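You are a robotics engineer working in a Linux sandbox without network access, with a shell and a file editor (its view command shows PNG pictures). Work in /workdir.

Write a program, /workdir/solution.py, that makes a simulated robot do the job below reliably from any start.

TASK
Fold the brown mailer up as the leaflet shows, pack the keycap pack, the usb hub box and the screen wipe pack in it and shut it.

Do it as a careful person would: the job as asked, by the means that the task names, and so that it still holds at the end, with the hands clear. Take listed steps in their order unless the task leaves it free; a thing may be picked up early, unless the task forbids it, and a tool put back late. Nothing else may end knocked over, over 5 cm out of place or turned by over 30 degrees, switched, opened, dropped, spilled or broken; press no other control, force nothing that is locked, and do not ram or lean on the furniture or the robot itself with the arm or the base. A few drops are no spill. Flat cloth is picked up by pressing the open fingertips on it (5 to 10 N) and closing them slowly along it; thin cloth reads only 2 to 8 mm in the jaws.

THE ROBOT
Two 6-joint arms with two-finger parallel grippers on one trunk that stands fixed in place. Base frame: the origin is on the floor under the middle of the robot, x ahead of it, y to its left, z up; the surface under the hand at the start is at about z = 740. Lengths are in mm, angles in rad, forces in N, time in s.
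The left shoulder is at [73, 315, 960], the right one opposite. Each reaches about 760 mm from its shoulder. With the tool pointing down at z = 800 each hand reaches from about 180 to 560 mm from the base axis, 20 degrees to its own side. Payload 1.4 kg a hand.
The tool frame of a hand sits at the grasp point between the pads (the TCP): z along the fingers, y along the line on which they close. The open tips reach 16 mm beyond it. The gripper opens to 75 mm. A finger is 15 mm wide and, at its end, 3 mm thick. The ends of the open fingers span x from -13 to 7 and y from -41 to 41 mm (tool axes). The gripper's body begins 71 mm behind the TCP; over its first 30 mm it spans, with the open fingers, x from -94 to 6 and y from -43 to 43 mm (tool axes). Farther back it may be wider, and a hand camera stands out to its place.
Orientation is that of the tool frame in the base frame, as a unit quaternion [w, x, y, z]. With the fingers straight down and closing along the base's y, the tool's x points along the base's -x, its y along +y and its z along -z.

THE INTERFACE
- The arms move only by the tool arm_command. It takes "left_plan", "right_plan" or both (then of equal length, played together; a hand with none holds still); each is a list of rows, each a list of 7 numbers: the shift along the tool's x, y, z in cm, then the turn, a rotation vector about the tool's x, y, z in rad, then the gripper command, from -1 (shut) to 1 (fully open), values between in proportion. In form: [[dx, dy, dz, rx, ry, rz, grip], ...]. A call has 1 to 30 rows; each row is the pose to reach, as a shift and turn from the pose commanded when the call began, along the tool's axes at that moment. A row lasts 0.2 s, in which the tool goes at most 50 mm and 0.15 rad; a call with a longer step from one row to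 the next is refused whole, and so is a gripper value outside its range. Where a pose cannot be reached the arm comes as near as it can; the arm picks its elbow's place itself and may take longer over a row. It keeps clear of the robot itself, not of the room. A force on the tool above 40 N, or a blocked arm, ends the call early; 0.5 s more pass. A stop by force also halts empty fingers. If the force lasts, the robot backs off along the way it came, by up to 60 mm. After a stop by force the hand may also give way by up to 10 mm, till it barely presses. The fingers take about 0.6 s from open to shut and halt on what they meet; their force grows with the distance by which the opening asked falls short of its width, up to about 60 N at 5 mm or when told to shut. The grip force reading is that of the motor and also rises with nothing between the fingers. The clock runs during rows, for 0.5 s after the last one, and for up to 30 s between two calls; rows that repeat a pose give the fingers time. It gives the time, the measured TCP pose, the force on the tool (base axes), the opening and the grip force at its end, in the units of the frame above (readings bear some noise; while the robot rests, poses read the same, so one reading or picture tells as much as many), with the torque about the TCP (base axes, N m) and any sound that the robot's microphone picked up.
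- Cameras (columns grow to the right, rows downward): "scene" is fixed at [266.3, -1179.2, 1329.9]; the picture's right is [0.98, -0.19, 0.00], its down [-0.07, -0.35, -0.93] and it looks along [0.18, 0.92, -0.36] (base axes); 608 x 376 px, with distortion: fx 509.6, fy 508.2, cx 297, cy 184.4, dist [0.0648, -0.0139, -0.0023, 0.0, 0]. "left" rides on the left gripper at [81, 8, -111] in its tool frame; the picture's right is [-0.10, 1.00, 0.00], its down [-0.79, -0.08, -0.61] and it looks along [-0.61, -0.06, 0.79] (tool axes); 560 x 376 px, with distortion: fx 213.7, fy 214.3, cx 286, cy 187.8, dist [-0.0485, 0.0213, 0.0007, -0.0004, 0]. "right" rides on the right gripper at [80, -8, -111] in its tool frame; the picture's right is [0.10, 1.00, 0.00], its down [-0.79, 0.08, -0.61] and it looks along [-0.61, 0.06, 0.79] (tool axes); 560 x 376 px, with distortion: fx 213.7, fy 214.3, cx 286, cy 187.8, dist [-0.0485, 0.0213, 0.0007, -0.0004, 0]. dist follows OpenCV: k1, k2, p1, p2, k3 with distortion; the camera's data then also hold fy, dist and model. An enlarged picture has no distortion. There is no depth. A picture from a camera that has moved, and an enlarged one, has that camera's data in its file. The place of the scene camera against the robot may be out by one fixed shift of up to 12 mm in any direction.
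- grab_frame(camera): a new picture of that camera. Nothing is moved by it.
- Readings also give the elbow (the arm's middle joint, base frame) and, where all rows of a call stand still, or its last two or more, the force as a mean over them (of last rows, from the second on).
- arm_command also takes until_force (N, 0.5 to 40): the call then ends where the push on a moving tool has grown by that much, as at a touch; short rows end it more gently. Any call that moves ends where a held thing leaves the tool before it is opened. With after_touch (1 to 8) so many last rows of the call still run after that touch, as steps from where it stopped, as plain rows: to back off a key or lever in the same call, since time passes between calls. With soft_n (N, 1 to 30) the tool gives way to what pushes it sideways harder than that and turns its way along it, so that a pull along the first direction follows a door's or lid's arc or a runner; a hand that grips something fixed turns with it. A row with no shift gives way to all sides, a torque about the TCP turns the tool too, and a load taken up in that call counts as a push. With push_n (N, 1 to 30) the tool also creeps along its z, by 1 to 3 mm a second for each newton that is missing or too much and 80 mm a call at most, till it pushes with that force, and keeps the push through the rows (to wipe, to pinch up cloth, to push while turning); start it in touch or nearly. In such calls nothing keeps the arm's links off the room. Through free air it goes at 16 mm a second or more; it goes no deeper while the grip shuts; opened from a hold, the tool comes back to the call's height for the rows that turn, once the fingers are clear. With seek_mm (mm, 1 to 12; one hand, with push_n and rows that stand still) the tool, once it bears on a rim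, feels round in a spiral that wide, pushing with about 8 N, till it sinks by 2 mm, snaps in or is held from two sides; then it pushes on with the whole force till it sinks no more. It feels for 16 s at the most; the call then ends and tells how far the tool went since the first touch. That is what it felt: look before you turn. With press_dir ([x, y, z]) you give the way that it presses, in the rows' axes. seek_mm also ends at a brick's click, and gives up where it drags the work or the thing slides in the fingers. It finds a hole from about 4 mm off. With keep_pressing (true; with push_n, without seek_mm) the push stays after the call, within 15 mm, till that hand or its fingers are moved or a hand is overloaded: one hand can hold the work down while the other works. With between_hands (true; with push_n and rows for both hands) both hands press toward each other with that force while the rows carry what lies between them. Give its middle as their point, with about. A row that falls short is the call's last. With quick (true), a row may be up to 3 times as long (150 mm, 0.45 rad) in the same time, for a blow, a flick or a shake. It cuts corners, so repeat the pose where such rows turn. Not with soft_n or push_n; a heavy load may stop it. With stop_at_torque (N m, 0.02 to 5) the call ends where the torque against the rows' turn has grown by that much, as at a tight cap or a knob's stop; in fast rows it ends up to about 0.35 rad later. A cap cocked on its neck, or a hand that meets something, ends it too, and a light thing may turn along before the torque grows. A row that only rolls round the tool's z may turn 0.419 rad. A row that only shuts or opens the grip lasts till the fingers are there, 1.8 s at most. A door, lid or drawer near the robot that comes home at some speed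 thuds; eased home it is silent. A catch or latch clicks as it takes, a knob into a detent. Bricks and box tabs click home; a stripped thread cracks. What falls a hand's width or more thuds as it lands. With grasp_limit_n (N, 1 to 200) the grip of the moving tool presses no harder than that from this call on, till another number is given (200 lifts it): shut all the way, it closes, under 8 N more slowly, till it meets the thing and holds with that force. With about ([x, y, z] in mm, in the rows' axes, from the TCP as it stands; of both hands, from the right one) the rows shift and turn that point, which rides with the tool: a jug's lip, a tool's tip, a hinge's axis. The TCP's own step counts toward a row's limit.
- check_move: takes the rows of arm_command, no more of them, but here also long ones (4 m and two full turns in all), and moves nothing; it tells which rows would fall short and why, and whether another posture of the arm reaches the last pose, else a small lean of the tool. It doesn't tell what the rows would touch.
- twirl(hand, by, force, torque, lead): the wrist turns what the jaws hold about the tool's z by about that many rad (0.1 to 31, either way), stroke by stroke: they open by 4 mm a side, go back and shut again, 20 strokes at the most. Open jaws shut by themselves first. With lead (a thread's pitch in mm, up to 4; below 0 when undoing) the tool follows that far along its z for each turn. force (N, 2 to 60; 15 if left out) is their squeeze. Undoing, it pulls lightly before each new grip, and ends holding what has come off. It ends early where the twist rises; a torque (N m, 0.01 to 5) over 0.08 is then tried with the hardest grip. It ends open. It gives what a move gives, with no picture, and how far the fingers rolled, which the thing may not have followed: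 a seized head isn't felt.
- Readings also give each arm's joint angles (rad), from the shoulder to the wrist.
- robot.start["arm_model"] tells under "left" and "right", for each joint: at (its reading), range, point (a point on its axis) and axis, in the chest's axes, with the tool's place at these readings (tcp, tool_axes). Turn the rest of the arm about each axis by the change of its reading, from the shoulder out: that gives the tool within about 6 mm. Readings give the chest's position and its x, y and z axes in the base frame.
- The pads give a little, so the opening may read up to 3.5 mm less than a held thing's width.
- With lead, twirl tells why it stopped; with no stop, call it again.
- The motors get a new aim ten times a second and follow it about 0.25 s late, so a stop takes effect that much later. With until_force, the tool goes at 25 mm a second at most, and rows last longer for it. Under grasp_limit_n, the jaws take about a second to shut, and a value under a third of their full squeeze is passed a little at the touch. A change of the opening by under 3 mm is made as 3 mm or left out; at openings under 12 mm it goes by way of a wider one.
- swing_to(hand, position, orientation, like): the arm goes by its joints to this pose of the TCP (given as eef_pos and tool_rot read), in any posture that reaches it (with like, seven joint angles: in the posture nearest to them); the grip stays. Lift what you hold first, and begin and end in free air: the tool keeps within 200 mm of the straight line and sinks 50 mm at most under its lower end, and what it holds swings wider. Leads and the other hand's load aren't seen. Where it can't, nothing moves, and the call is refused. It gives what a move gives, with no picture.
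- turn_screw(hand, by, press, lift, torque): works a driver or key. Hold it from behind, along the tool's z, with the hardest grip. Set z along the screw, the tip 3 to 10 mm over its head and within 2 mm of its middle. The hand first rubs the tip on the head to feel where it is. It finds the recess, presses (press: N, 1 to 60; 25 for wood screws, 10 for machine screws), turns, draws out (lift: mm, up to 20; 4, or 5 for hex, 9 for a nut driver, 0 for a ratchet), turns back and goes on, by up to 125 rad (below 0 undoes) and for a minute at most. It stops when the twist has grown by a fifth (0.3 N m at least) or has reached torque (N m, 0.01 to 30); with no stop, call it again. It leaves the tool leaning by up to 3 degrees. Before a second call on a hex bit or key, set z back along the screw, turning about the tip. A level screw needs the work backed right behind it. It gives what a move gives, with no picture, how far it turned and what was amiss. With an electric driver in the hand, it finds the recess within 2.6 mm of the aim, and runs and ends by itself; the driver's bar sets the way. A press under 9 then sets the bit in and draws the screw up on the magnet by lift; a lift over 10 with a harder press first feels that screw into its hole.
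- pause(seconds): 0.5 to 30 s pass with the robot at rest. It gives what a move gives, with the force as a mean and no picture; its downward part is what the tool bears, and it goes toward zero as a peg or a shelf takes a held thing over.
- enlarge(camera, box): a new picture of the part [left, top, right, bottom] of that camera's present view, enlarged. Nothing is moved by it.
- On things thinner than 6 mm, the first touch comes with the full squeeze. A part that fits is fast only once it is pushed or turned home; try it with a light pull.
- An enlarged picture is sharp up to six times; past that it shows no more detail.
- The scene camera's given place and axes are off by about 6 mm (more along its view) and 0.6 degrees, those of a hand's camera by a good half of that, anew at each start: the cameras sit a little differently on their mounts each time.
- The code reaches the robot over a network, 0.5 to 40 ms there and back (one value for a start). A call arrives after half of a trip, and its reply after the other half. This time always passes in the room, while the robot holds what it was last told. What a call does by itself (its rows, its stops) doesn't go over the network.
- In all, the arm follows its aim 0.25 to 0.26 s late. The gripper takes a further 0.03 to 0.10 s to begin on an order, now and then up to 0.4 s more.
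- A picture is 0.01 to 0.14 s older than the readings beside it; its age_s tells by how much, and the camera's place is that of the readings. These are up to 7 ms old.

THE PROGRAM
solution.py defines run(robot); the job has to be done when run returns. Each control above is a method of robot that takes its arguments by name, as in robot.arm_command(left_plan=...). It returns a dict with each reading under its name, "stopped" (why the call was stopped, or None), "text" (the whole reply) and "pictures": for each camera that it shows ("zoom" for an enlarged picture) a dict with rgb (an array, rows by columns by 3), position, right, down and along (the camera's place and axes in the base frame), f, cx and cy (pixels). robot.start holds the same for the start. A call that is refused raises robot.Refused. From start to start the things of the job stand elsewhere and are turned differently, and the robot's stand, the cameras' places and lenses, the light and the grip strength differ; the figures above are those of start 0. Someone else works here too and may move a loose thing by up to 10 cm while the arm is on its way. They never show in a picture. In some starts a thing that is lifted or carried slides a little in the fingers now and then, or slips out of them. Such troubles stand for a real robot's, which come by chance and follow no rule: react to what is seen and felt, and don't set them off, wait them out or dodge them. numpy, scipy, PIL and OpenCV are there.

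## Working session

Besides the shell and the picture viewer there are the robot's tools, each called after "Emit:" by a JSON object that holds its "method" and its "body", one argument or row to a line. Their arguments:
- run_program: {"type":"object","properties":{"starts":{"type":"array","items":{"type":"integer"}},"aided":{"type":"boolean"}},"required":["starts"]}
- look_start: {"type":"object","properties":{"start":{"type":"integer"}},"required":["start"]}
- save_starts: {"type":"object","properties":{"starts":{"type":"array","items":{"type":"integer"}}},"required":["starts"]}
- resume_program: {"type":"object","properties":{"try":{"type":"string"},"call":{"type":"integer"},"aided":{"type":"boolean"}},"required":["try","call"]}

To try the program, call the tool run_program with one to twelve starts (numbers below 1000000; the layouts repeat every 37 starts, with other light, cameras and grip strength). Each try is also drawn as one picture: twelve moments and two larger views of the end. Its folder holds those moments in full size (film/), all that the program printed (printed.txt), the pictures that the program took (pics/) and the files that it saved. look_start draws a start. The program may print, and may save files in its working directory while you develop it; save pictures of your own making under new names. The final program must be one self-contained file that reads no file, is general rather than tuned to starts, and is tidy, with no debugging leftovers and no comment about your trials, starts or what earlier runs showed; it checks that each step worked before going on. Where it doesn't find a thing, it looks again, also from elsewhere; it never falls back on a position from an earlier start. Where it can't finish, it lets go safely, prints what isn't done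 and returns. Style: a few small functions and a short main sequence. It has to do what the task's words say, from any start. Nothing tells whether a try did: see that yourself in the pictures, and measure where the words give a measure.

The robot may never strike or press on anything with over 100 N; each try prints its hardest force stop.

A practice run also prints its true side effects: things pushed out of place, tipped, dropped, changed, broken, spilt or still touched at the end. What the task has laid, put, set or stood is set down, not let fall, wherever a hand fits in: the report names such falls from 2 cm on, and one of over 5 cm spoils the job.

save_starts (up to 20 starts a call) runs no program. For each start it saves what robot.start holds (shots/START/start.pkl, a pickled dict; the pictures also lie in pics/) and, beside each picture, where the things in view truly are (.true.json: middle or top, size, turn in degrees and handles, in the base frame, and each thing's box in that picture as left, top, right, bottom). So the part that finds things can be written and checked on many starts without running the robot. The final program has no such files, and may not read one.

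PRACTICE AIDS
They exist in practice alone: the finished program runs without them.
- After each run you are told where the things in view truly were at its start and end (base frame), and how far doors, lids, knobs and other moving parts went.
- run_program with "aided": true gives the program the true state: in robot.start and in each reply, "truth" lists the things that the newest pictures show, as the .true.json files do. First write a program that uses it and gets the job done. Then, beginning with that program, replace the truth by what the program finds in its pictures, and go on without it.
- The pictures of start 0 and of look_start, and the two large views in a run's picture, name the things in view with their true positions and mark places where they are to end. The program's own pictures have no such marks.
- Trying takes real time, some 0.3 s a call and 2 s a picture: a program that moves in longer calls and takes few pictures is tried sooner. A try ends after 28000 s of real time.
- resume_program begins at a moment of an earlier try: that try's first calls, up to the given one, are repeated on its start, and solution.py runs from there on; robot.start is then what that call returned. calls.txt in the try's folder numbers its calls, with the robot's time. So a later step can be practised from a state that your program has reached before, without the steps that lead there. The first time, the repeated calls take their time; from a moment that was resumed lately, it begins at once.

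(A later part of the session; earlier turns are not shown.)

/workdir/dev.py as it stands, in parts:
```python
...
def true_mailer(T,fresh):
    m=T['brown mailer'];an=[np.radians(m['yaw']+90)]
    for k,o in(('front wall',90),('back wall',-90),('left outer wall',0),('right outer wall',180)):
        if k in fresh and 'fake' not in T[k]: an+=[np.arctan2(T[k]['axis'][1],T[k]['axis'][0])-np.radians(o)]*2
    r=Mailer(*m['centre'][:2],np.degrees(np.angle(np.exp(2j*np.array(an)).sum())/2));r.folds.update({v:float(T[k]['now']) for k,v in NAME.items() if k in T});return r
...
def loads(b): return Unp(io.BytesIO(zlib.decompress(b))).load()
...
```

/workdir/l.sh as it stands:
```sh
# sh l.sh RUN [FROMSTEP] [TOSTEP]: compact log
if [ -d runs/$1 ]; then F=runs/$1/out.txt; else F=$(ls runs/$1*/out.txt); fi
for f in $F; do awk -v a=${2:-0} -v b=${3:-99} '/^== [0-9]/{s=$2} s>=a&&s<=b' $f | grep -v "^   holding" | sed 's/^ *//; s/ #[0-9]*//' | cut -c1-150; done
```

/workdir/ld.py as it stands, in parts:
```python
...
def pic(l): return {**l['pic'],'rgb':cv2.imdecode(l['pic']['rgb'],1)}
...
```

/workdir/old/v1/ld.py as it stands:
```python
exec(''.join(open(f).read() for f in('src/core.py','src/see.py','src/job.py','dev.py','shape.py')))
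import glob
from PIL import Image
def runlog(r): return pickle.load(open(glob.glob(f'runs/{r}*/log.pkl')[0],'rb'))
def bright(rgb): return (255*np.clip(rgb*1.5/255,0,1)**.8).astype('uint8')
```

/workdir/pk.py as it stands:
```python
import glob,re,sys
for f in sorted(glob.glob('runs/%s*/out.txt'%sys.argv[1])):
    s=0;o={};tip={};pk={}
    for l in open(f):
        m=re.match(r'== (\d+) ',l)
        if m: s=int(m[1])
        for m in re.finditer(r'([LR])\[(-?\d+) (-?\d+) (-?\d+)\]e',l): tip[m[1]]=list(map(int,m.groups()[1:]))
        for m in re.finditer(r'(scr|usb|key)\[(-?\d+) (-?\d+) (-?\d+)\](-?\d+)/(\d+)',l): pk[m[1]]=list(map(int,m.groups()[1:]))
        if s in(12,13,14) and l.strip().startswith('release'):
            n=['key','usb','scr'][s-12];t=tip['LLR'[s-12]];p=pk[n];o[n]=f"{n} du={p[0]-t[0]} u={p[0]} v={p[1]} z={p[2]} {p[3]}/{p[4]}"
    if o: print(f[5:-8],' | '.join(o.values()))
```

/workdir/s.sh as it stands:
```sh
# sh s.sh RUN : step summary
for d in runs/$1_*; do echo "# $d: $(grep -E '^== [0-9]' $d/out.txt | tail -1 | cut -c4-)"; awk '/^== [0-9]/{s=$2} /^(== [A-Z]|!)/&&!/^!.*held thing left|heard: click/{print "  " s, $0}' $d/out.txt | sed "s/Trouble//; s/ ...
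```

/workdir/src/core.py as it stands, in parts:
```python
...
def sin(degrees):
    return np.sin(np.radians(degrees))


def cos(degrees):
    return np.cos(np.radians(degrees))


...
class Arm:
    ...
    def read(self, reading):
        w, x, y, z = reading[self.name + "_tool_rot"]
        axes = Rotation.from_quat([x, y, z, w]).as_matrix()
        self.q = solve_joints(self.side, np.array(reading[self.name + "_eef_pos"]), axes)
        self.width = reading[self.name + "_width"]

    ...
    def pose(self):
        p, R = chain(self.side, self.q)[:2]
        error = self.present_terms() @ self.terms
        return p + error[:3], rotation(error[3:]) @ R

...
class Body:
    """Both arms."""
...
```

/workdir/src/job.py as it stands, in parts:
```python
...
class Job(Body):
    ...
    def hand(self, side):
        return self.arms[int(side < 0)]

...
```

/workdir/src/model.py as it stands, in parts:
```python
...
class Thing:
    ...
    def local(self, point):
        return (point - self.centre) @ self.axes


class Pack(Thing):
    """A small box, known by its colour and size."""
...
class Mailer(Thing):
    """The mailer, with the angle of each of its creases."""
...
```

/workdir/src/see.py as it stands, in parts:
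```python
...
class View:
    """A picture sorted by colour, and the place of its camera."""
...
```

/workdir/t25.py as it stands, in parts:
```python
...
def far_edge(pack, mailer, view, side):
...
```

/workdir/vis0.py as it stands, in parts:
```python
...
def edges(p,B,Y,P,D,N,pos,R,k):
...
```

Emit:
{"method": "run_program", "body": {
  "starts": [5562,5563,5564,5565,5567,5569],
  "aided": true
}}

```text
start 5562: the program ran to its end; ended at 1203 s after 672 calls; force stops 0; side effects: none; picture: runs/116_start5562/film.png
truly, at the start (base frame, mm): brown mailer middle [264.0, 27.0, 741.0], turned -89.0 degrees; keycap pack middle [340.0, 427.0, 749.0], turned -26.0 degrees; brown mailer inside top [268.0, 27.0, 743.0], turned -89.0 degrees; usb hub box middle [489.0, 207.0, 749.0], turned -4.0 degrees; screen wipe pack middle [330.0, -285.0, 748.0], turned 158.0 degrees; brown mailer right outer wall middle [266.0, -98.0, 741.0], turned to -0.0 degrees (shut 90.0, open 0.0); brown mailer right back ear middle [353.0, -86.0, 741.0], turned to 0.0 degrees (shut 90.0, open 0.0); brown mailer right wall top middle [267.0, -133.0, 741.0], turned to 0.0 degrees (shut 90.0, open 0.0); brown mailer back wall middle [352.0, 29.0, 741.0], turned to -0.0 degrees (shut 90.0, open 0.0); brown mailer right front ear middle [179.0, -89.0, 741.0], turned to -0.0 degrees (shut 90.0, open 0.0); brown mailer left inner wall middle [260.0, 221.0, 741.0], turned to 0.0 degrees (shut 90.0, open 0.0); brown mailer front wall middle [176.0, 26.0, 741.0], turned to -0.0 degrees (shut 90.0, open 0.0); brown mailer right inner wall middle [267.0, -167.0, 741.0], turned to 0.0 degrees (shut 90.0, open 0.0); brown mailer left wall top middle [261.0, 187.0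, 741.0], turned to 0.0 degrees (shut 90.0, open 0.0); brown mailer left back ear middle [348.0, 144.0, 741.0], turned to 0.0 degrees (shut 90.0, open 0.0); brown mailer left outer wall middle [262.0, 152.0, 741.0], turned to -0.0 degrees (shut 90.0, open 0.0)
truly, at the end (base frame, mm): brown mailer middle [407.0, 2.0, 741.0], turned -89.0 degrees; brown mailer left wall top middle [406.0, 92.0, 805.0], turned to 90.1 degrees (shut 90.0, open 0.0); brown mailer right wall top middle [409.0, -88.0, 805.0], turned to 90.1 degrees (shut 90.0, open 0.0); brown mailer left outer wall middle [406.0, 96.0, 773.0], turned to 89.6 degrees (shut 90.0, open 0.0); brown mailer right outer wall middle [409.0, -91.0, 773.0], turned to 89.6 degrees (shut 90.0, open 0.0); brown mailer right front ear middle [377.0, -88.0, 772.0], turned to 89.5 degrees (shut 90.0, open 0.0); brown mailer left inner wall middle [406.0, 89.0, 774.0], turned to 89.2 degrees (shut 90.0, open 0.0); brown mailer left lid wing middle [407.0, 84.0, 779.0], turned to 91.5 degrees (shut 90.0, open 0.0); brown mailer right inner wall middle [409.0, -84.0, 774.0], turned to 89.3 degrees (shut 90.0, open 0.0); brown mailer right lid wing middle [410.0, -79.0, 779.0], turned to 92.8 degrees (shut 90.0, open 0.0); brown mailer lid middle [408.0, 2.0, 802.0], turned to 91.5 degrees (shut 90.0, open 0.0); brown mailer tuck flap middle [354.0, 1.0, 772.0], turned to 88.1 degrees (shut 90.0, open 0.0); brown mailer front wall middle [351.0, 1.0, 773.0], turned to 89.4 degrees (shut 90.0, open 0.0); brown mailer back wall middle [463.0, 3.0, 773.0], turned to 90.9 degrees (shut 90.0, open 0.0); leaflet middle [745.0, -308.0, 873.0], turned -102.0 degrees
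truly, parts that move: brown mailer right outer wall turns from 90 (shut) to 0 (open) degrees: -0 at the start, -0.1 to 90.4 on the way, 89.6 at the end; brown mailer right back ear turns from 90 (shut) to 0 (open) degrees: 0 at the start, -14 to 143.2 on the way, 89.5 at the end; brown mailer right wall top turns from 90 (shut) to 0 (open) degrees: 0 at the start, -0.3 to 91.2 on the way, 90.1 at the end; brown mailer back wall turns from 90 (shut) to 0 (open) degrees: -0 at the start, -0 to 91.3 on the way, 90.9 at the end; brown mailer right front ear turns from 90 (shut) to 0 (open) degrees: -0 at the start, -11.7 to 143.1 on the way, 89.5 at the end; brown mailer left inner wall turns from 90 (shut) to 0 (open) degrees: 0 at the start, 0 to 107.7 on the way, 89.2 at the end; brown mailer front wall turns from 90 (shut) to 0 (open) degrees: -0 at the start, -0 to 140.6 on the way, 89.4 at the end; brown mailer right inner wall turns from 90 (shut) to 0 (open) degrees: 0 at the start, 0 to 108.8 on the way, 89.3 at the end

start 5563: the program ran to its end; ended at 1143 s after 627 calls; force stops 0; side effects: none; picture: runs/116_start5563/film.png
truly, at the start (base frame, mm): brown mailer middle [252.0, 142.0, 741.0], turned -108.0 degrees; keycap pack middle [276.0, 456.0, 749.0], turned 101.0 degrees; brown mailer inside top [256.0, 141.0, 743.0], turned -108.0 degrees; usb hub box middle [453.0, 468.0, 749.0], turned 100.0 degrees; screen wipe pack middle [282.0, -236.0, 748.0], turned -68.0 degrees; brown mailer right back ear middle [298.0, 6.0, 741.0], turned to 0.0 degrees (shut 90.0, open 0.0); brown mailer right outer wall middle [212.0, 24.0, 741.0], turned to -0.0 degrees (shut 90.0, open 0.0); brown mailer right wall top middle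 [201.0, -10.0, 741.0], turned to 0.0 degrees (shut 90.0, open 0.0); brown mailer right inner wall middle [191.0, -42.0, 741.0], turned to 0.0 degrees (shut 90.0, open 0.0); brown mailer right lid wing middle [384.0, -13.0, 741.0], turned to 0.0 degrees (shut 90.0, open 0.0); brown mailer back wall middle [336.0, 114.0, 741.0], turned to -0.0 degrees (shut 90.0, open 0.0); brown mailer left inner wall middle [313.0, 326.0, 741.0], turned to 0.0 degrees (shut 90.0, open 0.0); brown mailer right front ear middle [133.0, 60.0, 741.0], turned to -0.0 degrees (shut 90.0, open 0.0); brown mailer left wall top middle [302.0, 294.0, 741.0], turned to 0.0 degrees (shut 90.0, open 0.0); brown mailer lid middle [417.0, 87.0, 741.0], turned to -0.0 degrees (shut 90.0, open 0.0); brown mailer left outer wall middle [291.0, 261.0, 741.0], turned to -0.0 degrees (shut 90.0, open 0.0)
truly, at the end (base frame, mm): brown mailer middle [395.0, -3.0, 741.0], turned -90.0 degrees; brown mailer right wall top middle [396.0, -94.0, 805.0], turned to 90.0 degrees (shut 90.0, open 0.0); brown mailer left wall top middle [395.0, 87.0, 805.0], turned to 89.3 degrees (shut 90.0, open 0.0); brown mailer right outer wall middle [396.0, -97.0, 773.0], turned to 89.6 degrees (shut 90.0, open 0.0); brown mailer left outer wall middle [395.0, 90.0, 773.0], turned to 89.6 degrees (shut 90.0, open 0.0); brown mailer right lid wing middle [397.0, -85.0, 779.0], turned to 91.3 degrees (shut 90.0, open 0.0); brown mailer right inner wall middle [396.0, -90.0, 774.0], turned to 89.4 degrees (shut 90.0, open 0.0); brown mailer left inner wall middle [395.0, 83.0, 774.0], turned to 90.0 degrees (shut 90.0, open 0.0); brown mailer lid middle [396.0, -3.0, 802.0], turned to 91.5 degrees (shut 90.0, open 0.0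); brown mailer front wall middle [338.0, -4.0, 773.0], turned to 89.5 degrees (shut 90.0, open 0.0); leaflet middle [703.0, -253.0, 873.0], turned -82.0 degrees
truly, parts that move: brown mailer right back ear turns from 90 (shut) to 0 (open) degrees: 0 at the start, -14.3 to 142 on the way, 89.5 at the end; brown mailer right outer wall turns from 90 (shut) to 0 (open) degrees: -0 at the start, -0.1 to 90.4 on the way, 89.6 at the end; brown mailer right wall top turns from 90 (shut) to 0 (open) degrees: 0 at the start, -0.3 to 90.5 on the way, 90 at the end; brown mailer right inner wall turns from 90 (shut) to 0 (open) degrees: 0 at the start, 0 to 106.5 on the way, 89.4 at the end; brown mailer right lid wing turns from 90 (shut) to 0 (open) degrees: 0 at the start, -0.8 to 167.9 on the way, 91.3 at the end; brown mailer back wall turns from 90 (shut) to 0 (open) degrees: -0 at the start, -0 to 92.5 on the way, 90.9 at the end; brown mailer left inner wall turns from 90 (shut) to 0 (open) degrees: 0 at the start, 0 to 106.9 on the way, 90 at the end; brown mailer right front ear turns from 90 (shut) to 0 (open) degrees: -0 at the start, -11.1 to 143 on the way, 89.5 at the end

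start 5564: the program ran to its end; ended at 1089 s after 599 calls; force stops 0; side effects: none; picture: runs/116_start5564/film.png
truly, at the start (base frame, mm): brown mailer middle [391.0, -1.0, 741.0], turned -85.0 degrees; keycap pack middle [450.0, 319.0, 749.0], turned -15.0 degrees; brown mailer inside top [395.0, -1.0, 743.0], turned -85.0 degrees; usb hub box middle [552.0, 203.0, 749.0], turned -135.0 degrees; screen wipe pack middle [459.0, -332.0, 748.0], turned -82.0 degrees; brown mailer left inner wall middle [375.0, 192.0, 741.0], turned to 0.0 degrees (shut 90.0, open 0.0); brown mailer left wall top middle [378.0, 158.0, 741.0], turned to 0.0 degrees (shut 90.0, open 0.0); brown mailer right front ear middle [314.0, -123.0, 741.0], turned to -0.0 degrees (shut 90.0, open 0.0); brown mailer left outer wall middle [381.0, 123.0, 741.0], turned to -0.0 degrees (shut 90.0, open 0.0); brown mailer front wall middle [304.0, -9.0, 741.0], turned to -0.0 degrees (shut 90.0, open 0.0); brown mailer left front ear middle [295.0, 106.0, 741.0], turned to -0.0 degrees (shut 90.0, open 0.0); brown mailer right outer wall middle [402.0, -126.0, 741.0], turned to -0.0 degrees (shut 90.0, open 0.0); brown mailer right wall top middle [404.0, -161.0, 741.0], turned to 0.0 degrees (shut 90.0, open 0.0); brown mailer left back ear middle [468.0, 120.0, 741.0], turned to 0.0 degrees (shut 90.0, open 0.0); brown mailer right inner wall middle [407.0, -195.0, 741.0], turned to 0.0 degrees (shut 90.0, open 0.0); brown mailer right back ear middle [487.0, -109.0, 741.0], turned to 0.0 degrees (shut 90.0, open 0.0)
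truly, at the end (base frame, mm): brown mailer middle [394.0, 1.0, 741.0], turned -90.0 degrees; brown mailer left wall top middle [393.0, 92.0, 805.0], turned to 90.3 degrees (shut 90.0, open 0.0); brown mailer right wall top middle [394.0, -89.0, 805.0], turned to 89.4 degrees (shut 90.0, open 0.0); brown mailer left outer wall middle [393.0, 95.0, 773.0], turned to 89.6 degrees (shut 90.0, open 0.0); brown mailer right outer wall middle [394.0, -92.0, 773.0], turned to 89.6 degrees (shut 90.0, open 0.0); brown mailer left inner wall middle [393.0, 88.0, 773.0], turned to 89.1 degrees (shut 90.0, open 0.0); brown mailer right inner wall middle [394.0, -85.0, 774.0], turned to 89.9 degrees (shut 90.0, open 0.0); brown mailer lid middle [394.0, 1.0, 802.0], turned to 91.5 degrees (shut 90.0, open 0.0); brown mailer front wall middle [337.0, 1.0, 773.0], turned to 89.5 degrees (shut 90.0, open 0.0); leaflet middle [771.0, -411.0, 873.0], turned -89.0 degrees
truly, parts that move: brown mailer left inner wall turns from 90 (shut) to 0 (open) degrees: 0 at the start, 0 to 104.8 on the way, 89.1 at the end; brown mailer left wall top turns from 90 (shut) to 0 (open) degrees: 0 at the start, 0 to 91.1 on the way, 90.3 at the end; brown mailer right front ear turns from 90 (shut) to 0 (open) degrees: -0 at the start, -13.7 to 142.8 on the way, 89.5 at the end; brown mailer left outer wall turns from 90 (shut) to 0 (open) degrees: -0 at the start, -0 to 90.4 on the way, 89.6 at the end; brown mailer front wall turns from 90 (shut) to 0 (open) degrees: -0 at the start, -0 to 141.5 on the way, 89.5 at the end; brown mailer left front ear turns from 90 (shut) to 0 (open) degrees: -0 at the start, -13.7 to 143.2 on the way, 89.5 at the end; brown mailer right outer wall turns from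 90 (shut) to 0 (open) degrees: -0 at the start, -0.1 to 90.4 on the way, 89.6 at the end; brown mailer right wall top turns from 90 (shut) to 0 (open) degrees: 0 at the start, -0.3 to 90.3 on the way, 89.4 at the end

start 5565: the program ran to its end; ended at 1143 s after 645 calls; force stops 0; side effects: none; picture: runs/116_start5565/film.png
truly, at the start (base frame, mm): brown mailer middle [367.0, 189.0, 741.0], turned -102.0 degrees; keycap pack middle [327.0, 544.0, 749.0], turned -23.0 degrees; brown mailer inside top [371.0, 188.0, 743.0], turned -102.0 degrees; usb hub box middle [267.0, 378.0, 749.0], turned -6.0 degrees; screen wipe pack middle [357.0, -328.0, 748.0], turned 71.0 degrees; brown mailer right front ear middle [259.0, 94.0, 741.0], turned to -0.0 degrees (shut 90.0, open 0.0); brown mailer right wall top middle [335.0, 33.0, 741.0], turned to 0.0 degrees (shut 90.0, open 0.0); brown mailer right outer wall middle [342.0, 67.0, 741.0], turned to -0.0 degrees (shut 90.0, open 0.0); brown mailer right inner wall middle [328.0, -1.0, 741.0], turned to 0.0 degrees (shut 90.0, open 0.0); brown mailer front wall middle [281.0, 207.0, 741.0], turned to 0.0 degrees (shut 90.0, open 0.0); brown mailer right back ear middle [429.0, 59.0, 741.0], turned to 0.0 degrees (shut 90.0, open 0.0); brown mailer left front ear middle [305.0, 319.0, 741.0], turned to -0.0 degrees (shut 90.0, open 0.0); brown mailer left wall top middle [399.0, 346.0, 741.0], turned to 0.0 degrees (shut 90.0, open 0.0); brown mailer left outer wall middle [392.0, 312.0, 741.0], turned to -0.0 degrees (shut 90.0, open 0.0); brown mailer left inner wall middle [406.0, 379.0, 741.0], turned to 0.0 degrees (shut 90.0, open 0.0); brown mailer back wall middle [453.0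, 172.0, 741.0], turned to -0.0 degrees (shut 90.0, open 0.0)
truly, at the end (base frame, mm): brown mailer middle [377.0, -1.0, 741.0], turned -89.0 degrees; brown mailer right wall top middle [379.0, -92.0, 805.0], turned to 89.0 degrees (shut 90.0, open 0.0); brown mailer left wall top middle [376.0, 89.0, 805.0], turned to 89.2 degrees (shut 90.0, open 0.0); brown mailer right outer wall middle [379.0, -95.0, 773.0], turned to 89.6 degrees (shut 90.0, open 0.0); brown mailer left outer wall middle [376.0, 92.0, 773.0], turned to 89.6 degrees (shut 90.0, open 0.0); brown mailer right inner wall middle [379.0, -88.0, 774.0], turned to 90.4 degrees (shut 90.0, open 0.0); brown mailer left inner wall middle [376.0, 85.0, 774.0], turned to 90.1 degrees (shut 90.0, open 0.0); brown mailer lid middle [378.0, -1.0, 802.0], turned to 91.5 degrees (shut 90.0, open 0.0); brown mailer front wall middle [321.0, -2.0, 773.0], turned to 89.4 degrees (shut 90.0, open 0.0); leaflet middle [668.0, -256.0, 873.0], turned -76.0 degrees
truly, parts that move: brown mailer right front ear turns from 90 (shut) to 0 (open) degrees: -0 at the start, -13.2 to 142.9 on the way, 89.5 at the end; brown mailer right wall top turns from 90 (shut) to 0 (open) degrees: 0 at the start, -0.3 to 90 on the way, 89 at the end; brown mailer right outer wall turns from 90 (shut) to 0 (open) degrees: -0 at the start, -0.5 to 90.4 on the way, 89.6 at the end; brown mailer right inner wall turns from 90 (shut) to 0 (open) degrees: 0 at the start, 0 to 106.7 on the way, 90.4 at the end; brown mailer front wall turns from 90 (shut) to 0 (open) degrees: 0 at the start, 0 to 141.2 on the way, 89.4 at the end; brown mailer right back ear turns from 90 (shut) to 0 (open) degrees: 0 at the start, -16 to 142.4 on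 the way, 89.5 at the end; brown mailer left front ear turns from 90 (shut) to 0 (open) degrees: -0 at the start, -13.2 to 144.9 on the way, 89.5 at the end; brown mailer left wall top turns from 90 (shut) to 0 (open) degrees: 0 at the start, 0 to 90.1 on the way, 89.2 at the end

start 5567: the program ran to its end; ended at 1380 s after 743 calls; force stops 0; side effects: none; picture: runs/116_start5567/film.png
truly, at the start (base frame, mm): brown mailer middle [300.0, -132.0, 741.0], turned -70.0 degrees; keycap pack middle [249.0, 213.0, 749.0], turned 20.0 degrees; brown mailer inside top [304.0, -131.0, 743.0], turned -70.0 degrees; usb hub box middle [436.0, 147.0, 749.0], turned 71.0 degrees; screen wipe pack middle [332.0, -454.0, 748.0], turned 136.0 degrees; brown mailer left inner wall middle [234.0, 50.0, 741.0], turned to 0.0 degrees (shut 90.0, open 0.0); brown mailer left wall top middle [245.0, 18.0, 741.0], turned to 0.0 degrees (shut 90.0, open 0.0); brown mailer left outer wall middle [257.0, -15.0, 741.0], turned to -0.0 degrees (shut 90.0, open 0.0); brown mailer left back ear middle [342.0, 5.0, 741.0], turned to 0.0 degrees (shut 90.0, open 0.0); brown mailer left front ear middle [179.0, -54.0, 741.0], turned to -0.0 degrees (shut 90.0, open 0.0); brown mailer right outer wall middle [342.0, -250.0, 741.0], turned to -0.0 degrees (shut 90.0, open 0.0); brown mailer left lid wing middle [428.0, 26.0, 741.0], turned to 0.0 degrees (shut 90.0, open 0.0); brown mailer right wall top middle [354.0, -283.0, 741.0], turned to 0.0 degrees (shut 90.0, open 0.0); brown mailer right front ear middle [257.0, -270.0, 741.0], turned to -0.0 degrees (shut 90.0, open 0.0); brown mailer right inner wall middle [366.0, -315.0, 741.0], turned to 0.0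 degrees (shut 90.0, open 0.0); brown mailer right back ear middle [420.0, -211.0, 741.0], turned to 0.0 degrees (shut 90.0, open 0.0)
truly, at the end (base frame, mm): brown mailer middle [396.0, 6.0, 741.0], turned -90.0 degrees; brown mailer left wall top middle [396.0, 96.0, 805.0], turned to 90.1 degrees (shut 90.0, open 0.0); brown mailer right wall top middle [396.0, -84.0, 805.0], turned to 85.5 degrees (shut 90.0, open 0.0); brown mailer left outer wall middle [396.0, 100.0, 773.0], turned to 89.6 degrees (shut 90.0, open 0.0); brown mailer left front ear middle [364.0, 96.0, 772.0], turned to 89.5 degrees (shut 90.0, open 0.0); brown mailer left lid wing middle [397.0, 87.0, 779.0], turned to 91.4 degrees (shut 90.0, open 0.0); brown mailer left inner wall middle [396.0, 92.0, 774.0], turned to 89.3 degrees (shut 90.0, open 0.0); brown mailer right outer wall middle [396.0, -88.0, 773.0], turned to 89.6 degrees (shut 90.0, open 0.0); brown mailer right inner wall middle [396.0, -80.0, 774.0], turned to 93.9 degrees (shut 90.0, open 0.0); brown mailer right lid wing middle [398.0, -76.0, 779.0], turned to 90.1 degrees (shut 90.0, open 0.0); brown mailer left back ear middle [427.0, 96.0, 771.0], turned to 89.5 degrees (shut 90.0, open 0.0); brown mailer right back ear middle [427.0, -84.0, 771.0], turned to 89.5 degrees (shut 90.0, open 0.0); brown mailer lid middle [397.0, 6.0, 802.0], turned to 91.5 degrees (shut 90.0, open 0.0); brown mailer tuck flap middle [342.0, 6.0, 772.0], turned to 88.1 degrees (shut 90.0, open 0.0); brown mailer front wall middle [339.0, 6.0, 773.0], turned to 89.5 degrees (shut 90.0, open 0.0); brown mailer back wall middle [452.0, 6.0, 773.0], turned to 90.9 degrees (shut 90.0, open 0.0)
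truly, parts that move: brown mailer left inner wall turns from 90 (shut) to 0 (open) degrees: 0 at the start, 0 to 105.1 on the way, 89.3 at the end; brown mailer left wall top turns from 90 (shut) to 0 (open) degrees: 0 at the start, 0 to 90.8 on the way, 90.1 at the end; brown mailer left outer wall turns from 90 (shut) to 0 (open) degrees: -0 at the start, -0 to 90.4 on the way, 89.6 at the end; brown mailer left back ear turns from 90 (shut) to 0 (open) degrees: 0 at the start, -22 to 148.1 on the way, 89.5 at the end; brown mailer left front ear turns from 90 (shut) to 0 (open) degrees: -0 at the start, -5.1 to 141.6 on the way, 89.5 at the end; brown mailer right outer wall turns from 90 (shut) to 0 (open) degrees: -0 at the start, -0 to 90.4 on the way, 89.6 at the end; brown mailer left lid wing turns from 90 (shut) to 0 (open) degrees: 0 at the start, -3.8 to 168.9 on the way, 91.4 at the end; brown mailer right wall top turns from 90 (shut) to 0 (open) degrees: 0 at the start, -0.4 to 86.9 on the way, 85.5 at the end

start 5569: the program ran to its end; ended at 1259 s after 678 calls; force stops 0; side effects: none; picture: runs/116_start5569/film.png
truly, at the start (base frame, mm): brown mailer middle [456.0, 152.0, 741.0], turned -70.0 degrees; keycap pack middle [347.0, 487.0, 749.0], turned -76.0 degrees; brown mailer inside top [460.0, 153.0, 743.0], turned -70.0 degrees; usb hub box middle [501.0, 441.0, 749.0], turned -42.0 degrees; screen wipe pack middle [380.0, -176.0, 748.0], turned 103.0 degrees; brown mailer front wall middle [374.0, 121.0, 741.0], turned to 0.0 degrees (shut 90.0, open 0.0); brown mailer right front ear middle [414.0, 14.0, 741.0], turned to -0.0 degrees (shut 90.0, open 0.0); brown mailer left front ear middle [335.0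, 230.0, 741.0], turned to -0.0 degrees (shut 90.0, open 0.0); brown mailer right outer wall middle [499.0, 34.0, 741.0], turned to -0.0 degrees (shut 90.0, open 0.0); brown mailer right wall top middle [511.0, 1.0, 741.0], turned to 0.0 degrees (shut 90.0, open 0.0); brown mailer right inner wall middle [523.0, -31.0, 741.0], turned to 0.0 degrees (shut 90.0, open 0.0); brown mailer left outer wall middle [413.0, 269.0, 741.0], turned to -0.0 degrees (shut 90.0, open 0.0); brown mailer left inner wall middle [389.0, 334.0, 741.0], turned to 0.0 degrees (shut 90.0, open 0.0); brown mailer left wall top middle [401.0, 302.0, 741.0], turned to 0.0 degrees (shut 90.0, open 0.0); brown mailer back wall middle [539.0, 182.0, 741.0], turned to -0.0 degrees (shut 90.0, open 0.0); brown mailer right back ear middle [577.0, 73.0, 741.0], turned to 0.0 degrees (shut 90.0, open 0.0)
truly, at the end (base frame, mm): brown mailer middle [385.0, 4.0, 741.0], turned -90.0 degrees; brown mailer right wall top middle [386.0, -86.0, 805.0], turned to 90.2 degrees (shut 90.0, open 0.0); brown mailer left wall top middle [384.0, 94.0, 805.0], turned to 89.0 degrees (shut 90.0, open 0.0); brown mailer right outer wall middle [386.0, -90.0, 773.0], turned to 89.6 degrees (shut 90.0, open 0.0); brown mailer left outer wall middle [384.0, 97.0, 773.0], turned to 89.6 degrees (shut 90.0, open 0.0); brown mailer right inner wall middle [386.0, -82.0, 773.0], turned to 89.1 degrees (shut 90.0, open 0.0); brown mailer left inner wall middle [384.0, 90.0, 774.0], turned to 90.3 degrees (shut 90.0, open 0.0); brown mailer right lid wing middle [387.0, -77.0, 779.0], turned to 92.8 degrees (shut 90.0, open 0.0); brown mailer lid middle [386.0, 4.0, 802.0], turned to 91.5 degrees (shut 90.0, open 0.0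); brown mailer front wall middle [328.0, 4.0, 773.0], turned to 89.5 degrees (shut 90.0, open 0.0); brown mailer back wall middle [441.0, 4.0, 773.0], turned to 90.9 degrees (shut 90.0, open 0.0); leaflet middle [777.0, -283.0, 873.0], turned -74.0 degrees
truly, parts that move: brown mailer front wall turns from 90 (shut) to 0 (open) degrees: 0 at the start, 0 to 141.5 on the way, 89.5 at the end; brown mailer right front ear turns from 90 (shut) to 0 (open) degrees: -0 at the start, -13.6 to 144.2 on the way, 89.5 at the end; brown mailer left front ear turns from 90 (shut) to 0 (open) degrees: -0 at the start, -13.6 to 143.3 on the way, 89.5 at the end; brown mailer right outer wall turns from 90 (shut) to 0 (open) degrees: -0 at the start, -0.3 to 90.4 on the way, 89.6 at the end; brown mailer right wall top turns from 90 (shut) to 0 (open) degrees: 0 at the start, -0.4 to 91.2 on the way, 90.2 at the end; brown mailer right inner wall turns from 90 (shut) to 0 (open) degrees: 0 at the start, 0 to 102.3 on the way, 89.1 at the end; brown mailer left outer wall turns from 90 (shut) to 0 (open) degrees: -0 at the start, -0 to 90.4 on the way, 89.6 at the end; brown mailer left inner wall turns from 90 (shut) to 0 (open) degrees: 0 at the start, 0 to 110.1 on the way, 90.3 at the end
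```

```bash
cd /workdir && python3 pk.py 116; sh s.sh 116; for d in runs/116_*; do echo $d $(grep -c "draw_in [LR]" $d/out.txt) $(awk '/^== 1[2-6] /{printf "%s ", $(NF-1)}' $d/out.txt); done; sh l.sh 116_start5563 12 15; grep "^==" runs/116_start5567/out.txt | cut -c1-150
```

```text
116_start5562 key du=-2 u=2 v=40 z=12 -1/0 | usb du=-10 u=-4 v=-1 z=12 -1/0 | scr du=-5 u=0 v=-54 z=11 1/0
116_start5563 key du=-1 u=3 v=37 z=12 0/0 | usb du=-5 u=-3 v=-3 z=12 0/0 | scr du=1 u=5 v=-52 z=11 0/0
116_start5564 key du=3 u=5 v=38 z=12 0/0 | usb du=1 u=5 v=-4 z=12 0/0 | scr du=-1 u=4 v=-51 z=11 -1/0
116_start5565 key du=3 u=5 v=42 z=12 0/0 | usb du=-10 u=-5 v=4 z=12 0/0 | scr du=-4 u=1 v=-49 z=11 2/0
116_start5567 key du=1 u=5 v=38 z=12 -1/0 | usb du=-1 u=3 v=-1 z=12 0/0 | scr du=1 u=5 v=-47 z=11 -2/0
116_start5569 key du=5 u=8 v=38 z=12 -1/0 | usb du=4 u=5 v=-5 z=12 -1/0 | scr du=-3 u=2 v=-56 z=11 -2/0
# runs/116_start5562: 16 shut the lid call 603 t=1079
 1   16 RETRY (the lid stands open) [shut:1445]
 1   16 END call 672 t=1203
# runs/116_start5563: 16 shut the lid call 592 t=1080
 1   16 END call 627 t=1143
# runs/116_start5564: 16 shut the lid call 564 t=1027
 1   16 END call 599 t=1089
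# runs/116_start5565: 16 shut the lid call 610 t=1081
 1   16 END call 645 t=1143
# runs/116_start5567: 16 shut the lid call 708 t=1318
 1   4 RETRY (the lid did not come off the table) [raise_back:1090]
 1   16 END call 743 t=1380
# runs/116_start5569: 16 shut the lid call 575 t=1069
 2   16 RETRY (the lid stands open) [shut:1445]
 1   16 END call 678 t=1259
runs/116_start5562 0 461 500 536 575 603
runs/116_start5563 0 470 511 550 588 592
runs/116_start5564 0 440 480 521 560 564
runs/116_start5565 0 463 503 544 582 610
runs/116_start5567 0 579 618 658 704 708
runs/116_start5569 0 452 492 531 571 575
== 12 pack the keycap pack call 470 t=901
look 0 [392 -1 0] a=0.97 err[-0.1 1.5 -0.6] F=90(89) B=89(90) Lid=-13(-14) T=66(63)
rest L[-12 301 179]e[0 0 -1]w0 R[-33 -151 199]e[-2 -1 -1]w0 M[0 -1 1] B=91
locate keycap True [273 456 -80] err[ 0.2 -0.6 -1.2]
locate keycap True [273 457 -79] err[ 0.1  0.3 -0.5]
take L[-119 458 9]e[-1 0 -1]w74 B=90
take L[-119 458 9]e[0 0 -1]w47
wait L[-118 458 10]e[1 1 0]w44
put_in L[-112 461 52]e[7 3 2]w44 R[-12 -92 65]e[-2 -1 -5]w0 key[-113 460 52]-79/1
put_in L[-23 36 77]e[-3 2 2]w44 B=91 F=90 key[-27 33 76]-0/11
put_in L[5 39 28]e[1 -1 2]w44 R[-12 -92 65]e[-2 0 -5]w0 B=90 F=91 key[0 36 27]3/16
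put_in L[6 39 15]e[2 -2 -1]w44 key[3 36 16]-0/10
release L[4 41 13]e[0 1 -3]w51 R[-12 -92 65]e[-2 -1 -5]w0 key[3 37 12]-0/0
put_in L[-55 28 110]e[1 5 -7]w51 R[-12 -92 65]e[-2 0 -5]w0 B=91 key[2 40 12]-3/0
look 0 [393 -1 0] a=0.97 err[ 0.1 1.2 -0.6] B=90(91) Lid=-13(-14) T=66(63)
== 13 pack the usb hub box call 511 t=962
look 0 [393 -1 0] a=0.97 err[ 0.1 1.2 -0.6]
locate usb hu True [449 470 -80] err[-0.4  0.7  0.1]
locate usb hu True [449 471 -79] err[-0.8  1.9  0.4]
take L[57 472 9]e[-1 0 -1]w73 R[-32 -151 198]e[-2 -2 -2]w0 B=90
take L[61 472 9]e[3 1 -1]w46
wait L[61 472 9]e[3 1 -1]w39 usb[61 471 9]-79/0
put_in L[60 472 49]e[2 1 -1]w39 R[-11 -91 65]e[-1 0 -5]w0 usb[60 471 49]-79/0
put_in L[-25 -8 77]e[-4 4 -4]w39 usb[-28 -11 77]-0/3
put_in L[2 -15 32]e[-2 -1 0]w39 R[-11 -91 65]e[-1 1 -5]w0 usb[-3 -18 32]-2/25
put_in L[3 0 20]e[-1 1 -2]w39 key[2 42 12]-3/0 usb[-1 -3 21]-0/11
release L[2 3 20]e[-2 4 -2]w46 key[3 49 12]-4/0 usb[-3 -3 12]-0/0
put_in L[-59 7 119]e[-3 8 -5]w46 key[3 49 12]-5/0 usb[-3 -2 12]-0/0
look 0 [393 -1 1] a=0.97 err[ 0.6 1.3 -0.3] B=90(91) T=65(63)
== 14 pack the screen wipe pack call 550 t=1022
look 0 [393 -1 1] a=0.97 err[ 0.5 1.5 -0.3] Lid=-13(-14) T=66(63)
locate screen True [303 -298 61] err[-1.4 -0.5 -0.4]
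locate screen True [303 -298 61] err[-1.8 -1.  -0.1]
take L[-31 150 199]e[-1 0 -1]w0 R[-93 -298 9]e[0 -1 -1]w74 M[0 -1 0]
take R[-94 -295 9]e[0 2 -1]w49 scr[-92 -295 8]61/0
wait
put_in L[-8 93 67]e[2 1 -3]w0 R[-90 -295 50]e[4 2 0]w49 scr[-88 -295 49]61/1
put_in L[-8 92 67]e[2 1 -3]w0 R[-24 -45 79]e[-3 -1 -2]w49 B=91 scr[-22 -46 78]1/15
put_in R[3 -55 33]e[-1 -2 0]w49 scr[4 -57 32]-1/17
put_in R[5 -45 25]e[1 0 2]w49 usb[-3 2 12]-0/0 scr[6 -48 23]-2/16
release R[4 -46 25]e[0 -1 2]w55 usb[-3 4 12]-1/0 scr[5 -52 11]-0/0
put_in R[-56 -20 122]e[0 5 -1]w56 B=90 key[3 49 12]-4/0 usb[-3 7 12]-2/0
look 0 [393 -1 0] a=0.97 err[ 0.5 1.3 -0.6] F=90(91) Lid=-13(-14) T=67(63)
== 15 close the packs up call 588 t=1077
look 0 [393 -1 0] a=0.97 err[ 0.5 1.3 -0.6]
== 0 find the things call 0 t=0
== 1 set the packs aside call 40 t=47
== 2 set the packs aside call 40 t=47
== 3 set the packs aside call 61 t=79
== 4 raise the lid call 79 t=106
== RETRY Trouble('the lid did not come off the table') ['raise_back:1090']
== 5 stand the front wall up call 168 t=284
== 6 stand the back wall up call 218 t=399
== 7 fold the ears in call 242 t=454
== 8 fold the ears in call 289 t=545
== 9 roll the side walls in call 335 t=632
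== 10 roll the side walls in call 460 t=912
== 11 fold the lid's flaps call 499 t=1001
== 12 pack the keycap pack call 579 t=1128
== 13 pack the usb hub box call 618 t=1184
== 14 pack the screen wipe pack call 658 t=1241
== 15 close the packs up call 704 t=1315
== 16 shut the lid call 708 t=1318
== END call 743 t=1380
```

```bash
cd /workdir && sh l.sh 116_start5562 15 16 | cut -c1-140; echo; sh l.sh 116_start5569 14 16 | tail -n +10 | head -42 | cut -c1-140
```

```text
== 15 close the packs up call 575 t=1041
look 0 [392 1 1] a=0.98 err[ 1. -0.4 0.2]
look l [392 1 1] a=0.95 err[ 1.4 -0.4 0.2] Lid=-14(-15)
draw_in L[-43 34 114]e[-1 1 -1]w0 R[-13 -92 66]e[-3 0 -4]w0
draw_in L[4 51 32]e[0 1 0]w0
draw_in L[2 51 23]e[-2 2 -1]w0f8
draw_in L[2 50 25]e[-2 8 1]w0
draw_in
draw_in L[2 50 24]e[-2 7 0]w0 usb[-5 9 12]-4/0
draw_in L[3 50 24]e[-1 7 0]w0 key[3 52 12]-4/0
draw_in L[3 49 25]e[-1 6 1]w0
draw_in L[4 34 25]e[0 -9 1]w0 key[4 41 12]-4/0 usb[-5 -1 12]-4/0
draw_in L[-55 19 126]e[1 -5 -1]w0 key[4 40 12]-4/0 usb[-5 -2 12]-4/0
look 0 [392 1 1] a=0.97 err[ 1.4 -0.4 0.2]
== 16 shut the lid call 603 t=1079
look 0 [392 1 1] a=0.98 err[ 1.4 -0.4 0.2]
look l [392 2 1] a=0.95 err[1.6 0.8 0.6]
lower_lid L[90 14 221]e[0 -1 2]w46 R[-12 -92 66]e[-1 0 -4]w0 M[-2 -1 -1]
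lower_lid L[74 16 203]e[0 1 -2]w46 Lid=-13 T=65
lower_lid L[68 16 199]e[-3 1 -2]w46 Lid=-10 T=66
lower_lid L[49 17 185]e[0 2 -4]w46 B=91 Lid=-4 T=84
lower_lid L[27 17 174]e[0 2 -1]w46 Lid=7 T=88
lower_lid L[11 17 163]e[0 2 1]w46 Lid=16 T=91
lower_lid L[-3 16 148]e[2 1 2]w46 R[-12 -93 66]e[-1 0 -4]w0 Lid=24 T=98
lower_lid L[-16 16 133]e[0 1 3]w46 Lid=34 T=102
lower_lid L[-26 15 113]e[-3 0 0]w46 Lid=47 T=106
lower_lid L[-30 15 100]e[-1 0 -1]w46 R[-12 -92 66]e[-1 0 -4]w0 Lid=54 T=108
lower_lid L[-33 15 90]e[-1 0 -2]w46 R[-12 -93 66]e[-1 0 -4]w0 Lid=60 T=109
lower_lid L[-34 15 82]e[1 0 -1]w46 R[-12 -92 66]e[-1 0 -4]w0 Lid=66 T=110
lower_lid L[-31 13 79]e[14 -2 5]w49 F=89 Lid=80 T=98
lower_lid L[-41 17 100]e[4 2 2]w49 R[-12 -93 65]e[-1 0 -5]w0
shut L[-31 18 81]e[-1 3 12]w20f18 Lid=81 T=97 scr[1 -55 11]0/0
wait L[-30 18 80]e[0 3 11]w20 Lid=82 rw=96 T=96 scr[1 -53 11]0/0
shut L[-26 19 108]e[4 4 -1]w47 Lid=81 rw=94 T=97 scr[1 -52 11]0/0
shut L[-20 181 129]e[0 1 -1]w47 B=90 rw=93
look 0 [393 1 0] a=0.97 err[ 1.8 -0.2 -0.1] F=90(89) B=90(90) Lid=82(81) T=88(97)
== RETRY Trouble('the lid stands open') ['shut:1445']
let_go L[-25 225 181]e[1 2 1]w20 R[-21 -179 126]e[-3 0 -4]w0 M[-2 0 0]
let_go
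let_go L[-25 225 181]e[0 0 0]w20 R[-25 -222 174]e[-1 -1 -2]w20
let_go R[-26 -222 174]e[-2 -1 -2]w20
look 0 [391 0 1] a=0.98 err[ 0. -1. 0.2] Lid=81(81) T=95(97)
look 0 [390 0 1] a=0.97 err[-0.4 -0.8 0.3] F=90(89)
look l [391 -1 1] a=0.96 err[ 0.1 -2.1 0.4] Lid=81(81) T=95(97)
shut L[-33 15 65]e[-3 0 -4]w19 R[-11 -92 66]e[-1 -2 -4]w0 M[0 2 0] Lid=92 T=88
wait
shut L[-34 15 107]e[-4 0 -2]w47 R[-11 -91 66]e[-1 -1 -4]w0 key[6 42 12]-4/0
shut L[-19 180 130]e[1 0 0]w47 B=91
look 0 [393 1 0] a=0.97 err[ 2.2 -0.3 -0.1] F=90(89) B=90(91) Lid=93(92) T=90(88)
== END call 672 t=1203

put_in R[2 -55 30]e[-2 -1 -3]w49 scr[0 -53 30]-5/24
put_in L[-10 92 67]e[0 1 -3]w0 R[5 -52 26]e[1 -7 3]w49f9 usb[5 -3 12]-1/0 scr[4 -52 26]-5/21
release R[5 -53 27]e[1 -8 4]w55f10 usb[5 -1 12]-2/0 scr[2 -56 11]-2/0
put_in R[-57 -19 111]e[-1 7 -12]w56 key[6 48 12]-4/0 usb[5 6 12]-4/0
look 0 [394 1 0] a=0.96 err[-0.7 0.7 0. ] F=90(91) B=91(90) Lid=-18(-17) T=67(65)
== 15 close the packs up call 571 t=1065
look 0 [394 1 0] a=0.96 err[-0.7 0.7 0. ]
== 16 shut the lid call 575 t=1069
look 0 [395 1 0] a=0.96 err[-0.5 0.9 -0. ] B=91(90) Lid=-18(-17)
look l [395 2 0] a=0.92 err[-0.2 1.2 0.2] F=90(91) B=91(90) Lid=-19(-17) T=68(65)
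lower_lid L[102 14 215]e[1 -1 -3]w46 R[-9 -94 67]e[2 -2 -3]w0 M[0 -1 0]
lower_lid L[86 14 202]e[2 -1 -2]w46 key[5 49 12]-4/0
lower_lid L[77 16 197]e[-4 1 -4]w46 Lid=-14 T=66
lower_lid L[59 16 187]e[0 1 -3]w46 Lid=-8 T=81
lower_lid L[29 16 174]e[2 1 -1]w46 Lid=7 T=87
lower_lid L[12 16 163]e[2 1 1]w47 B=91 Lid=16 T=89
lower_lid L[-3 16 150]e[3 1 4]w47 Lid=25 T=93
lower_lid L[-21 16 132]e[-4 1 2]w47 Lid=36 T=96
lower_lid L[-27 15 112]e[-4 0 -1]w46 Lid=47 T=106
lower_lid L[-31 15 101]e[-2 0 0]w46 Lid=54 T=109
lower_lid L[-32 15 90]e[-1 0 -2]w46 Lid=61 T=111
lower_lid L[-35 15 81]e[1 0 -2]w46 Lid=66 T=112
lower_lid L[-33 14 78]e[12 -1 5]w49 F=90 Lid=80 T=98
lower_lid L[-45 18 97]e[1 3 -2]w49
shut L[-31 19 81]e[-1 4 12]w20f19 Lid=81 scr[2 -56 11]-2/0
wait L[-31 19 81]e[-1 4 12]w20 Lid=82 rw=95 T=97 key[6 49 12]-4/0 scr[2 -55 11]-2/0
shut L[-29 20 109]e[1 5 0]w46 R[-9 -93 67]e[2 -2 -3]w0 B=90 Lid=81 key[5 49 12]-4/0 scr[2 -54 11]-2/0
shut L[-21 181 126]e[-1 1 -4]w46 M[0 0 0] rw=93
look 0 [394 2 0] a=0.94 err[-1.4 0.3 -0.3] F=90(90) B=91(90) Lid=80(81) T=89(97)
== RETRY Trouble('the lid stands open') ['shut:1445']
let_go L[-26 223 176]e[-2 1 -1]w20 R[-20 -182 129]e[-1 -2 -1]w0 M[1 0 0]
let_go L[-26 223 176]e[-3 1 -1]w20
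let_go L[-25 224 177]e[0 0 1]w20 R[-22 -225 181]e[2 -1 1]w20
let_go R[-23 -225 181]e[1 -1 1]w20
look 0 [393 2 0] a=0.98 err[-1.8 0.2 -0.2] F=90(90) Lid=80(81) T=98(97)
look 0 [393 2 0] a=0.98 err[-1.8 0.2 -0.2]
look l [394 1 1] a=0.96 err[-0.9 -0.6 0.3] B=91(90) Lid=81(81) T=98(97)
shut L[-30 16 81]e[0 1 12]w19f19 R[-9 -93 67]e[3 -2 -3]w0 M[1 1 0] B=91 Lid=82
wait L[-30 16 81]e[0 1 12]w19 rw=96 scr[2 -51 11]-3/0
shut L[-30 18 107]e[0 3 -2]w46 B=90 Lid=81 rw=94
shut L[-22 180 130]e[-2 0 0]w46 rw=93
look 0 [394 2 0] a=0.95 err[-1.2 0.8 -0.4] F=90(90) B=90(90) Lid=81(81) T=89(97)
```

```bash
cd /workdir && cat ld.py | head -30; grep -l far_edge *.py
```

```text
for _f in('src/core.py','src/model.py','src/see.py','src/job.py','src/steps.py','dev.py','shape.py'): exec(compile(open(_f).read(),_f,'exec'))
import glob
from PIL import Image
def runlog(r): return pickle.load(open((glob.glob(f'runs/{r}/log.pkl')+glob.glob(f'runs/{r}*/log.pkl'))[0],'rb'))
def bright(rgb): return (255*np.clip(rgb*1.5/255,0,1)**.8).astype('uint8')
def pic(l): return {**l['pic'],'rgb':cv2.imdecode(l['pic']['rgb'],1)}
def sheet(ims,cols=3,name='v/m.png',scale=1):
    ims=[cv2.resize(i,ims[0].shape[1::-1]) for i in ims];ims=ims+[ims[0]*0]*(-len(ims)%cols);im=np.vstack([np.hstack(ims[i:i+cols]) for i in range(0,len(ims),cols)])
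    Image.fromarray(cv2.resize(im,None,fx=scale,fy=scale,interpolation=cv2.INTER_AREA)).save(name)
def getview(l):
    b=loads(l['state']);h=b.hand(1 if l['cam']=='left' else -1);b.robot=types.SimpleNamespace(grab_frame=lambda camera:{'pictures':{camera:pic(l)}});return h.view(),b,h
def resid(v,faces,colour='brown'):
    f=Fit([v],colour,None,[0],[1]);s=v.silhouette(faces);seen=f.seen[0];k=f.known[0]
    im=np.stack([seen,.5*(seen+s),s],2)*.6+.4*((seen+s)>0)[...,None]*abs(seen-s)[...,None]*np.stack([seen,0*s,s],2)
    im=np.where(k[...,None]>0,im,.2+.1*s[...,None]);return np.uint8(im*255)
solution.py
t25.py
```

```bash
cd /workdir && cat t25.py; cat > t26.py <<'EOF'
exec(open('ld.py').read())
Body.wait=lambda s,t:None
data=[]
for f in sorted(glob.glob('runs/*/log.pkl')):
    r=f.split('/')[1]
    if int(r[:3])<int(sys.argv[1]): continue
    try: d=pickle.load(open(f,'rb'))
    except Exception: continue
    if '15' not in d['marks'] or '16' not in d['marks']: continue
    a,b=d['marks']['15']['n'],d['marks']['16']['n']
    ls=[l for l in d['log'] if a<l['n']<=b and l['cam']!='scene']
    for l in ls[:2]+(ls[-2:] if len(ls)>3 else []):
        try: job=loads(l['state'])
        except Exception as e: print(r,e);break
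        h=job.hand(1 if l['cam']=='left' else -1);v=View(pic(l));p,R=h.pose();v.eye,v.axes=p+R@h.mount[0],R@h.mount[1]
        tm=true_mailer(l['T'],l['fresh']);tr={}
        for pk in job.packs:
            t=l['T'][pk.name];c=tm.local(np.array(t['centre']));ang=(t['yaw']-tm.place[2]+90)%180-90
            tr[pk.colour]=-h.side*c[1]+pk.size[1]/2*cos(ang)+abs(sin(ang))*pk.size[0]/2*.6
        data.append((r,h.side,pic(l),v.eye,v.axes,job.mailer.place,tr))
pickle.dump(data,open('v/edges.pkl','wb'));print(len(data))
EOF
python3 t26.py 96; cat > t27.py <<'EOF'
exec(open('ld.py').read())
P={1:Pack("s","blue",75,50,16),-1:Pack("k","yellow",70,45,18)}
res={1:[],-1:[]};ims=[]
for r,side,p,eye,axes,place,tr in pickle.load(open('v/edges.pkl','rb')):
    v=View(p);v.eye,v.axes=eye,axes;pk=P[side];m=Mailer(*place)
    e=far_edge(pk,m,v,-side);res[side].append((r,e,tr[pk.colour]))
for s in res:
    d=np.array([e-t for _,e,t in res[s]]);print(s,len(d),d.mean().round(1),d.std().round(1),np.sort(d).round().astype(int))
    print([(r[-4:],int(e),round(t)) for r,e,t in res[s] if r[:3]=='116'])
EOF
python3 t27.py
```

```text
exec(open('ld.py').read())
def far_edge(pack, mailer, view, side):
    vs=np.arange(0,90.)
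    grid = mailer.world(np.stack(np.broadcast_arrays(np.arange(-45, 46, 3), side*vs[:, None], CARD+pack.size[2]), -1))
    seen = map_coordinates(np.float32(view.masks[pack.colour]).T, view.project(grid).transpose(2, 0, 1), order=1).sum(1)
    e0=vs[seen>seen.max()/2].max(initial=0)
    seen = map_coordinates((view.masks[pack.colour]*view.vivid).T, view.project(grid).transpose(2, 0, 1), order=1).sum(1)
    e1=vs[seen>seen.max()*.5].max(initial=0)
    e2=vs[seen>np.median(seen[40:66])*.5].max(initial=0);e0=vs[seen>seen.max()*.35].max(initial=0)
    m=view.masks[pack.colour]&~view.masks['brown']
    seen = map_coordinates(np.float32(m).T, view.project(grid).transpose(2, 0, 1), order=1).sum(1)
    e3=vs[seen>seen.max()*.5].max(initial=0)
    return np.array([e0,e1,e2,e3])
ims=[];E=[]
for f in sorted(glob.glob('runs/09[6-9]*/log.pkl')+glob.glob('runs/100*/log.pkl')):
    d=pickle.load(open(f,'rb'))
    if '15' not in d['marks'] or '14' not in d['marks']: continue
    n=d['marks']['15']['n'];o=f[5:-8]
    for l in d['log']:
        if n<l['n']<=n+5 and l['cam'] in('left','right'):
            try:
                b=loads(l['state']);h=b.hand(1 if l['cam']=='left' else -1);b.robot=types.SimpleNamespace(grab_frame=lambda camera:{'pictures':{camera:pic(l)}});b.wait=lambda s:0
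                v=h.view();m=b.mailer;p=b.packs[0 if h.side>0 else 2]
            except Exception as e: print(e);continue
            e1=far_edge(p,m,v,-h.side);e2=far_edge(p,m,v,-h.side)
            t=true_mailer(l['T'],l['fresh']);tv=abs(t.local(np.array(l['T'][p.name]['centre']))[1])+p.size[1]/2
            o+=f" {p.name[:3]} true {tv:.1f} {p.name in l['fresh']} e {e1-tv}";E.append((h.side,*(e1-tv)))
            if 'start21' in f or 'start23' in f: ims.append(bright(pic(l)['rgb']))
    print(o)
E=np.array(E)
for s in(1,-1): print(s,E[E[:,0]==s].mean(0),E[E[:,0]==s].std(0))
sheet(ims[-4:],2)Traceback (most recent call last):
  File "/workdir/t26.py", line 15, in <module>
    h=job.hand(1 if l['cam']=='left' else -1);v=View(pic(l));p,R=h.pose();v.eye,v.axes=p+R@h.mount[0],R@h.mount[1]
                                                                                           ^^^^^^^
AttributeError: 'Hand' object has no attribute 'mount'. Did you mean: 'mounts'?
Traceback (most recent call last):
  File "/workdir/t27.py", line 4, in <module>
    for r,side,p,eye,axes,place,tr in pickle.load(open('v/edges.pkl','rb')):
                                                  ~~~~^^^^^^^^^^^^^^^^^^^^
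FileNotFoundError: [Errno 2] No such file or directory: 'v/edges.pkl'
```

```bash
cd /workdir && grep -n -A8 "def view" old/final1.py | tail -7; python3 - <<'EOF'
s=open('t26.py').read()
s=s.replace("p,R=h.pose();v.eye,v.axes=p+R@h.mount[0],R@h.mount[1]","""p,R=h.pose()
        if not hasattr(h,'mount'):
            try: h.mount=(np.median([m[0] for m in h.mounts],0),Rotation.from_matrix([m[1] for m in h.mounts]).mean().as_matrix())
            except Exception as e: print(r,'skip',np.shape(h.mounts[0]));break
        v.eye,v.axes=p+R@h.mount[0],R@h.mount[1]""")
open('t26.py','w').write(s)
EOF
python3 t26.py 96 | tail -3
```

```text
693-        picture = self.job.robot.grab_frame(camera=self.name)["pictures"][self.name]
694-        if self.width > 70 and len(self.mounts) < 3:
695-            self.mounts.append(fit_mount(picture, *chain(self.side, self.q)[:2], self.width))
696-        view, mount, (p, R) = View(picture), np.median(self.mounts, 0), self.pose()
697-        view.eye, view.axes = p + R @ mount[:3], R @ rotation(mount[3:])
698-        return view
699-
106_start28 skip (6,)
106_start35 skip (6,)
42
```

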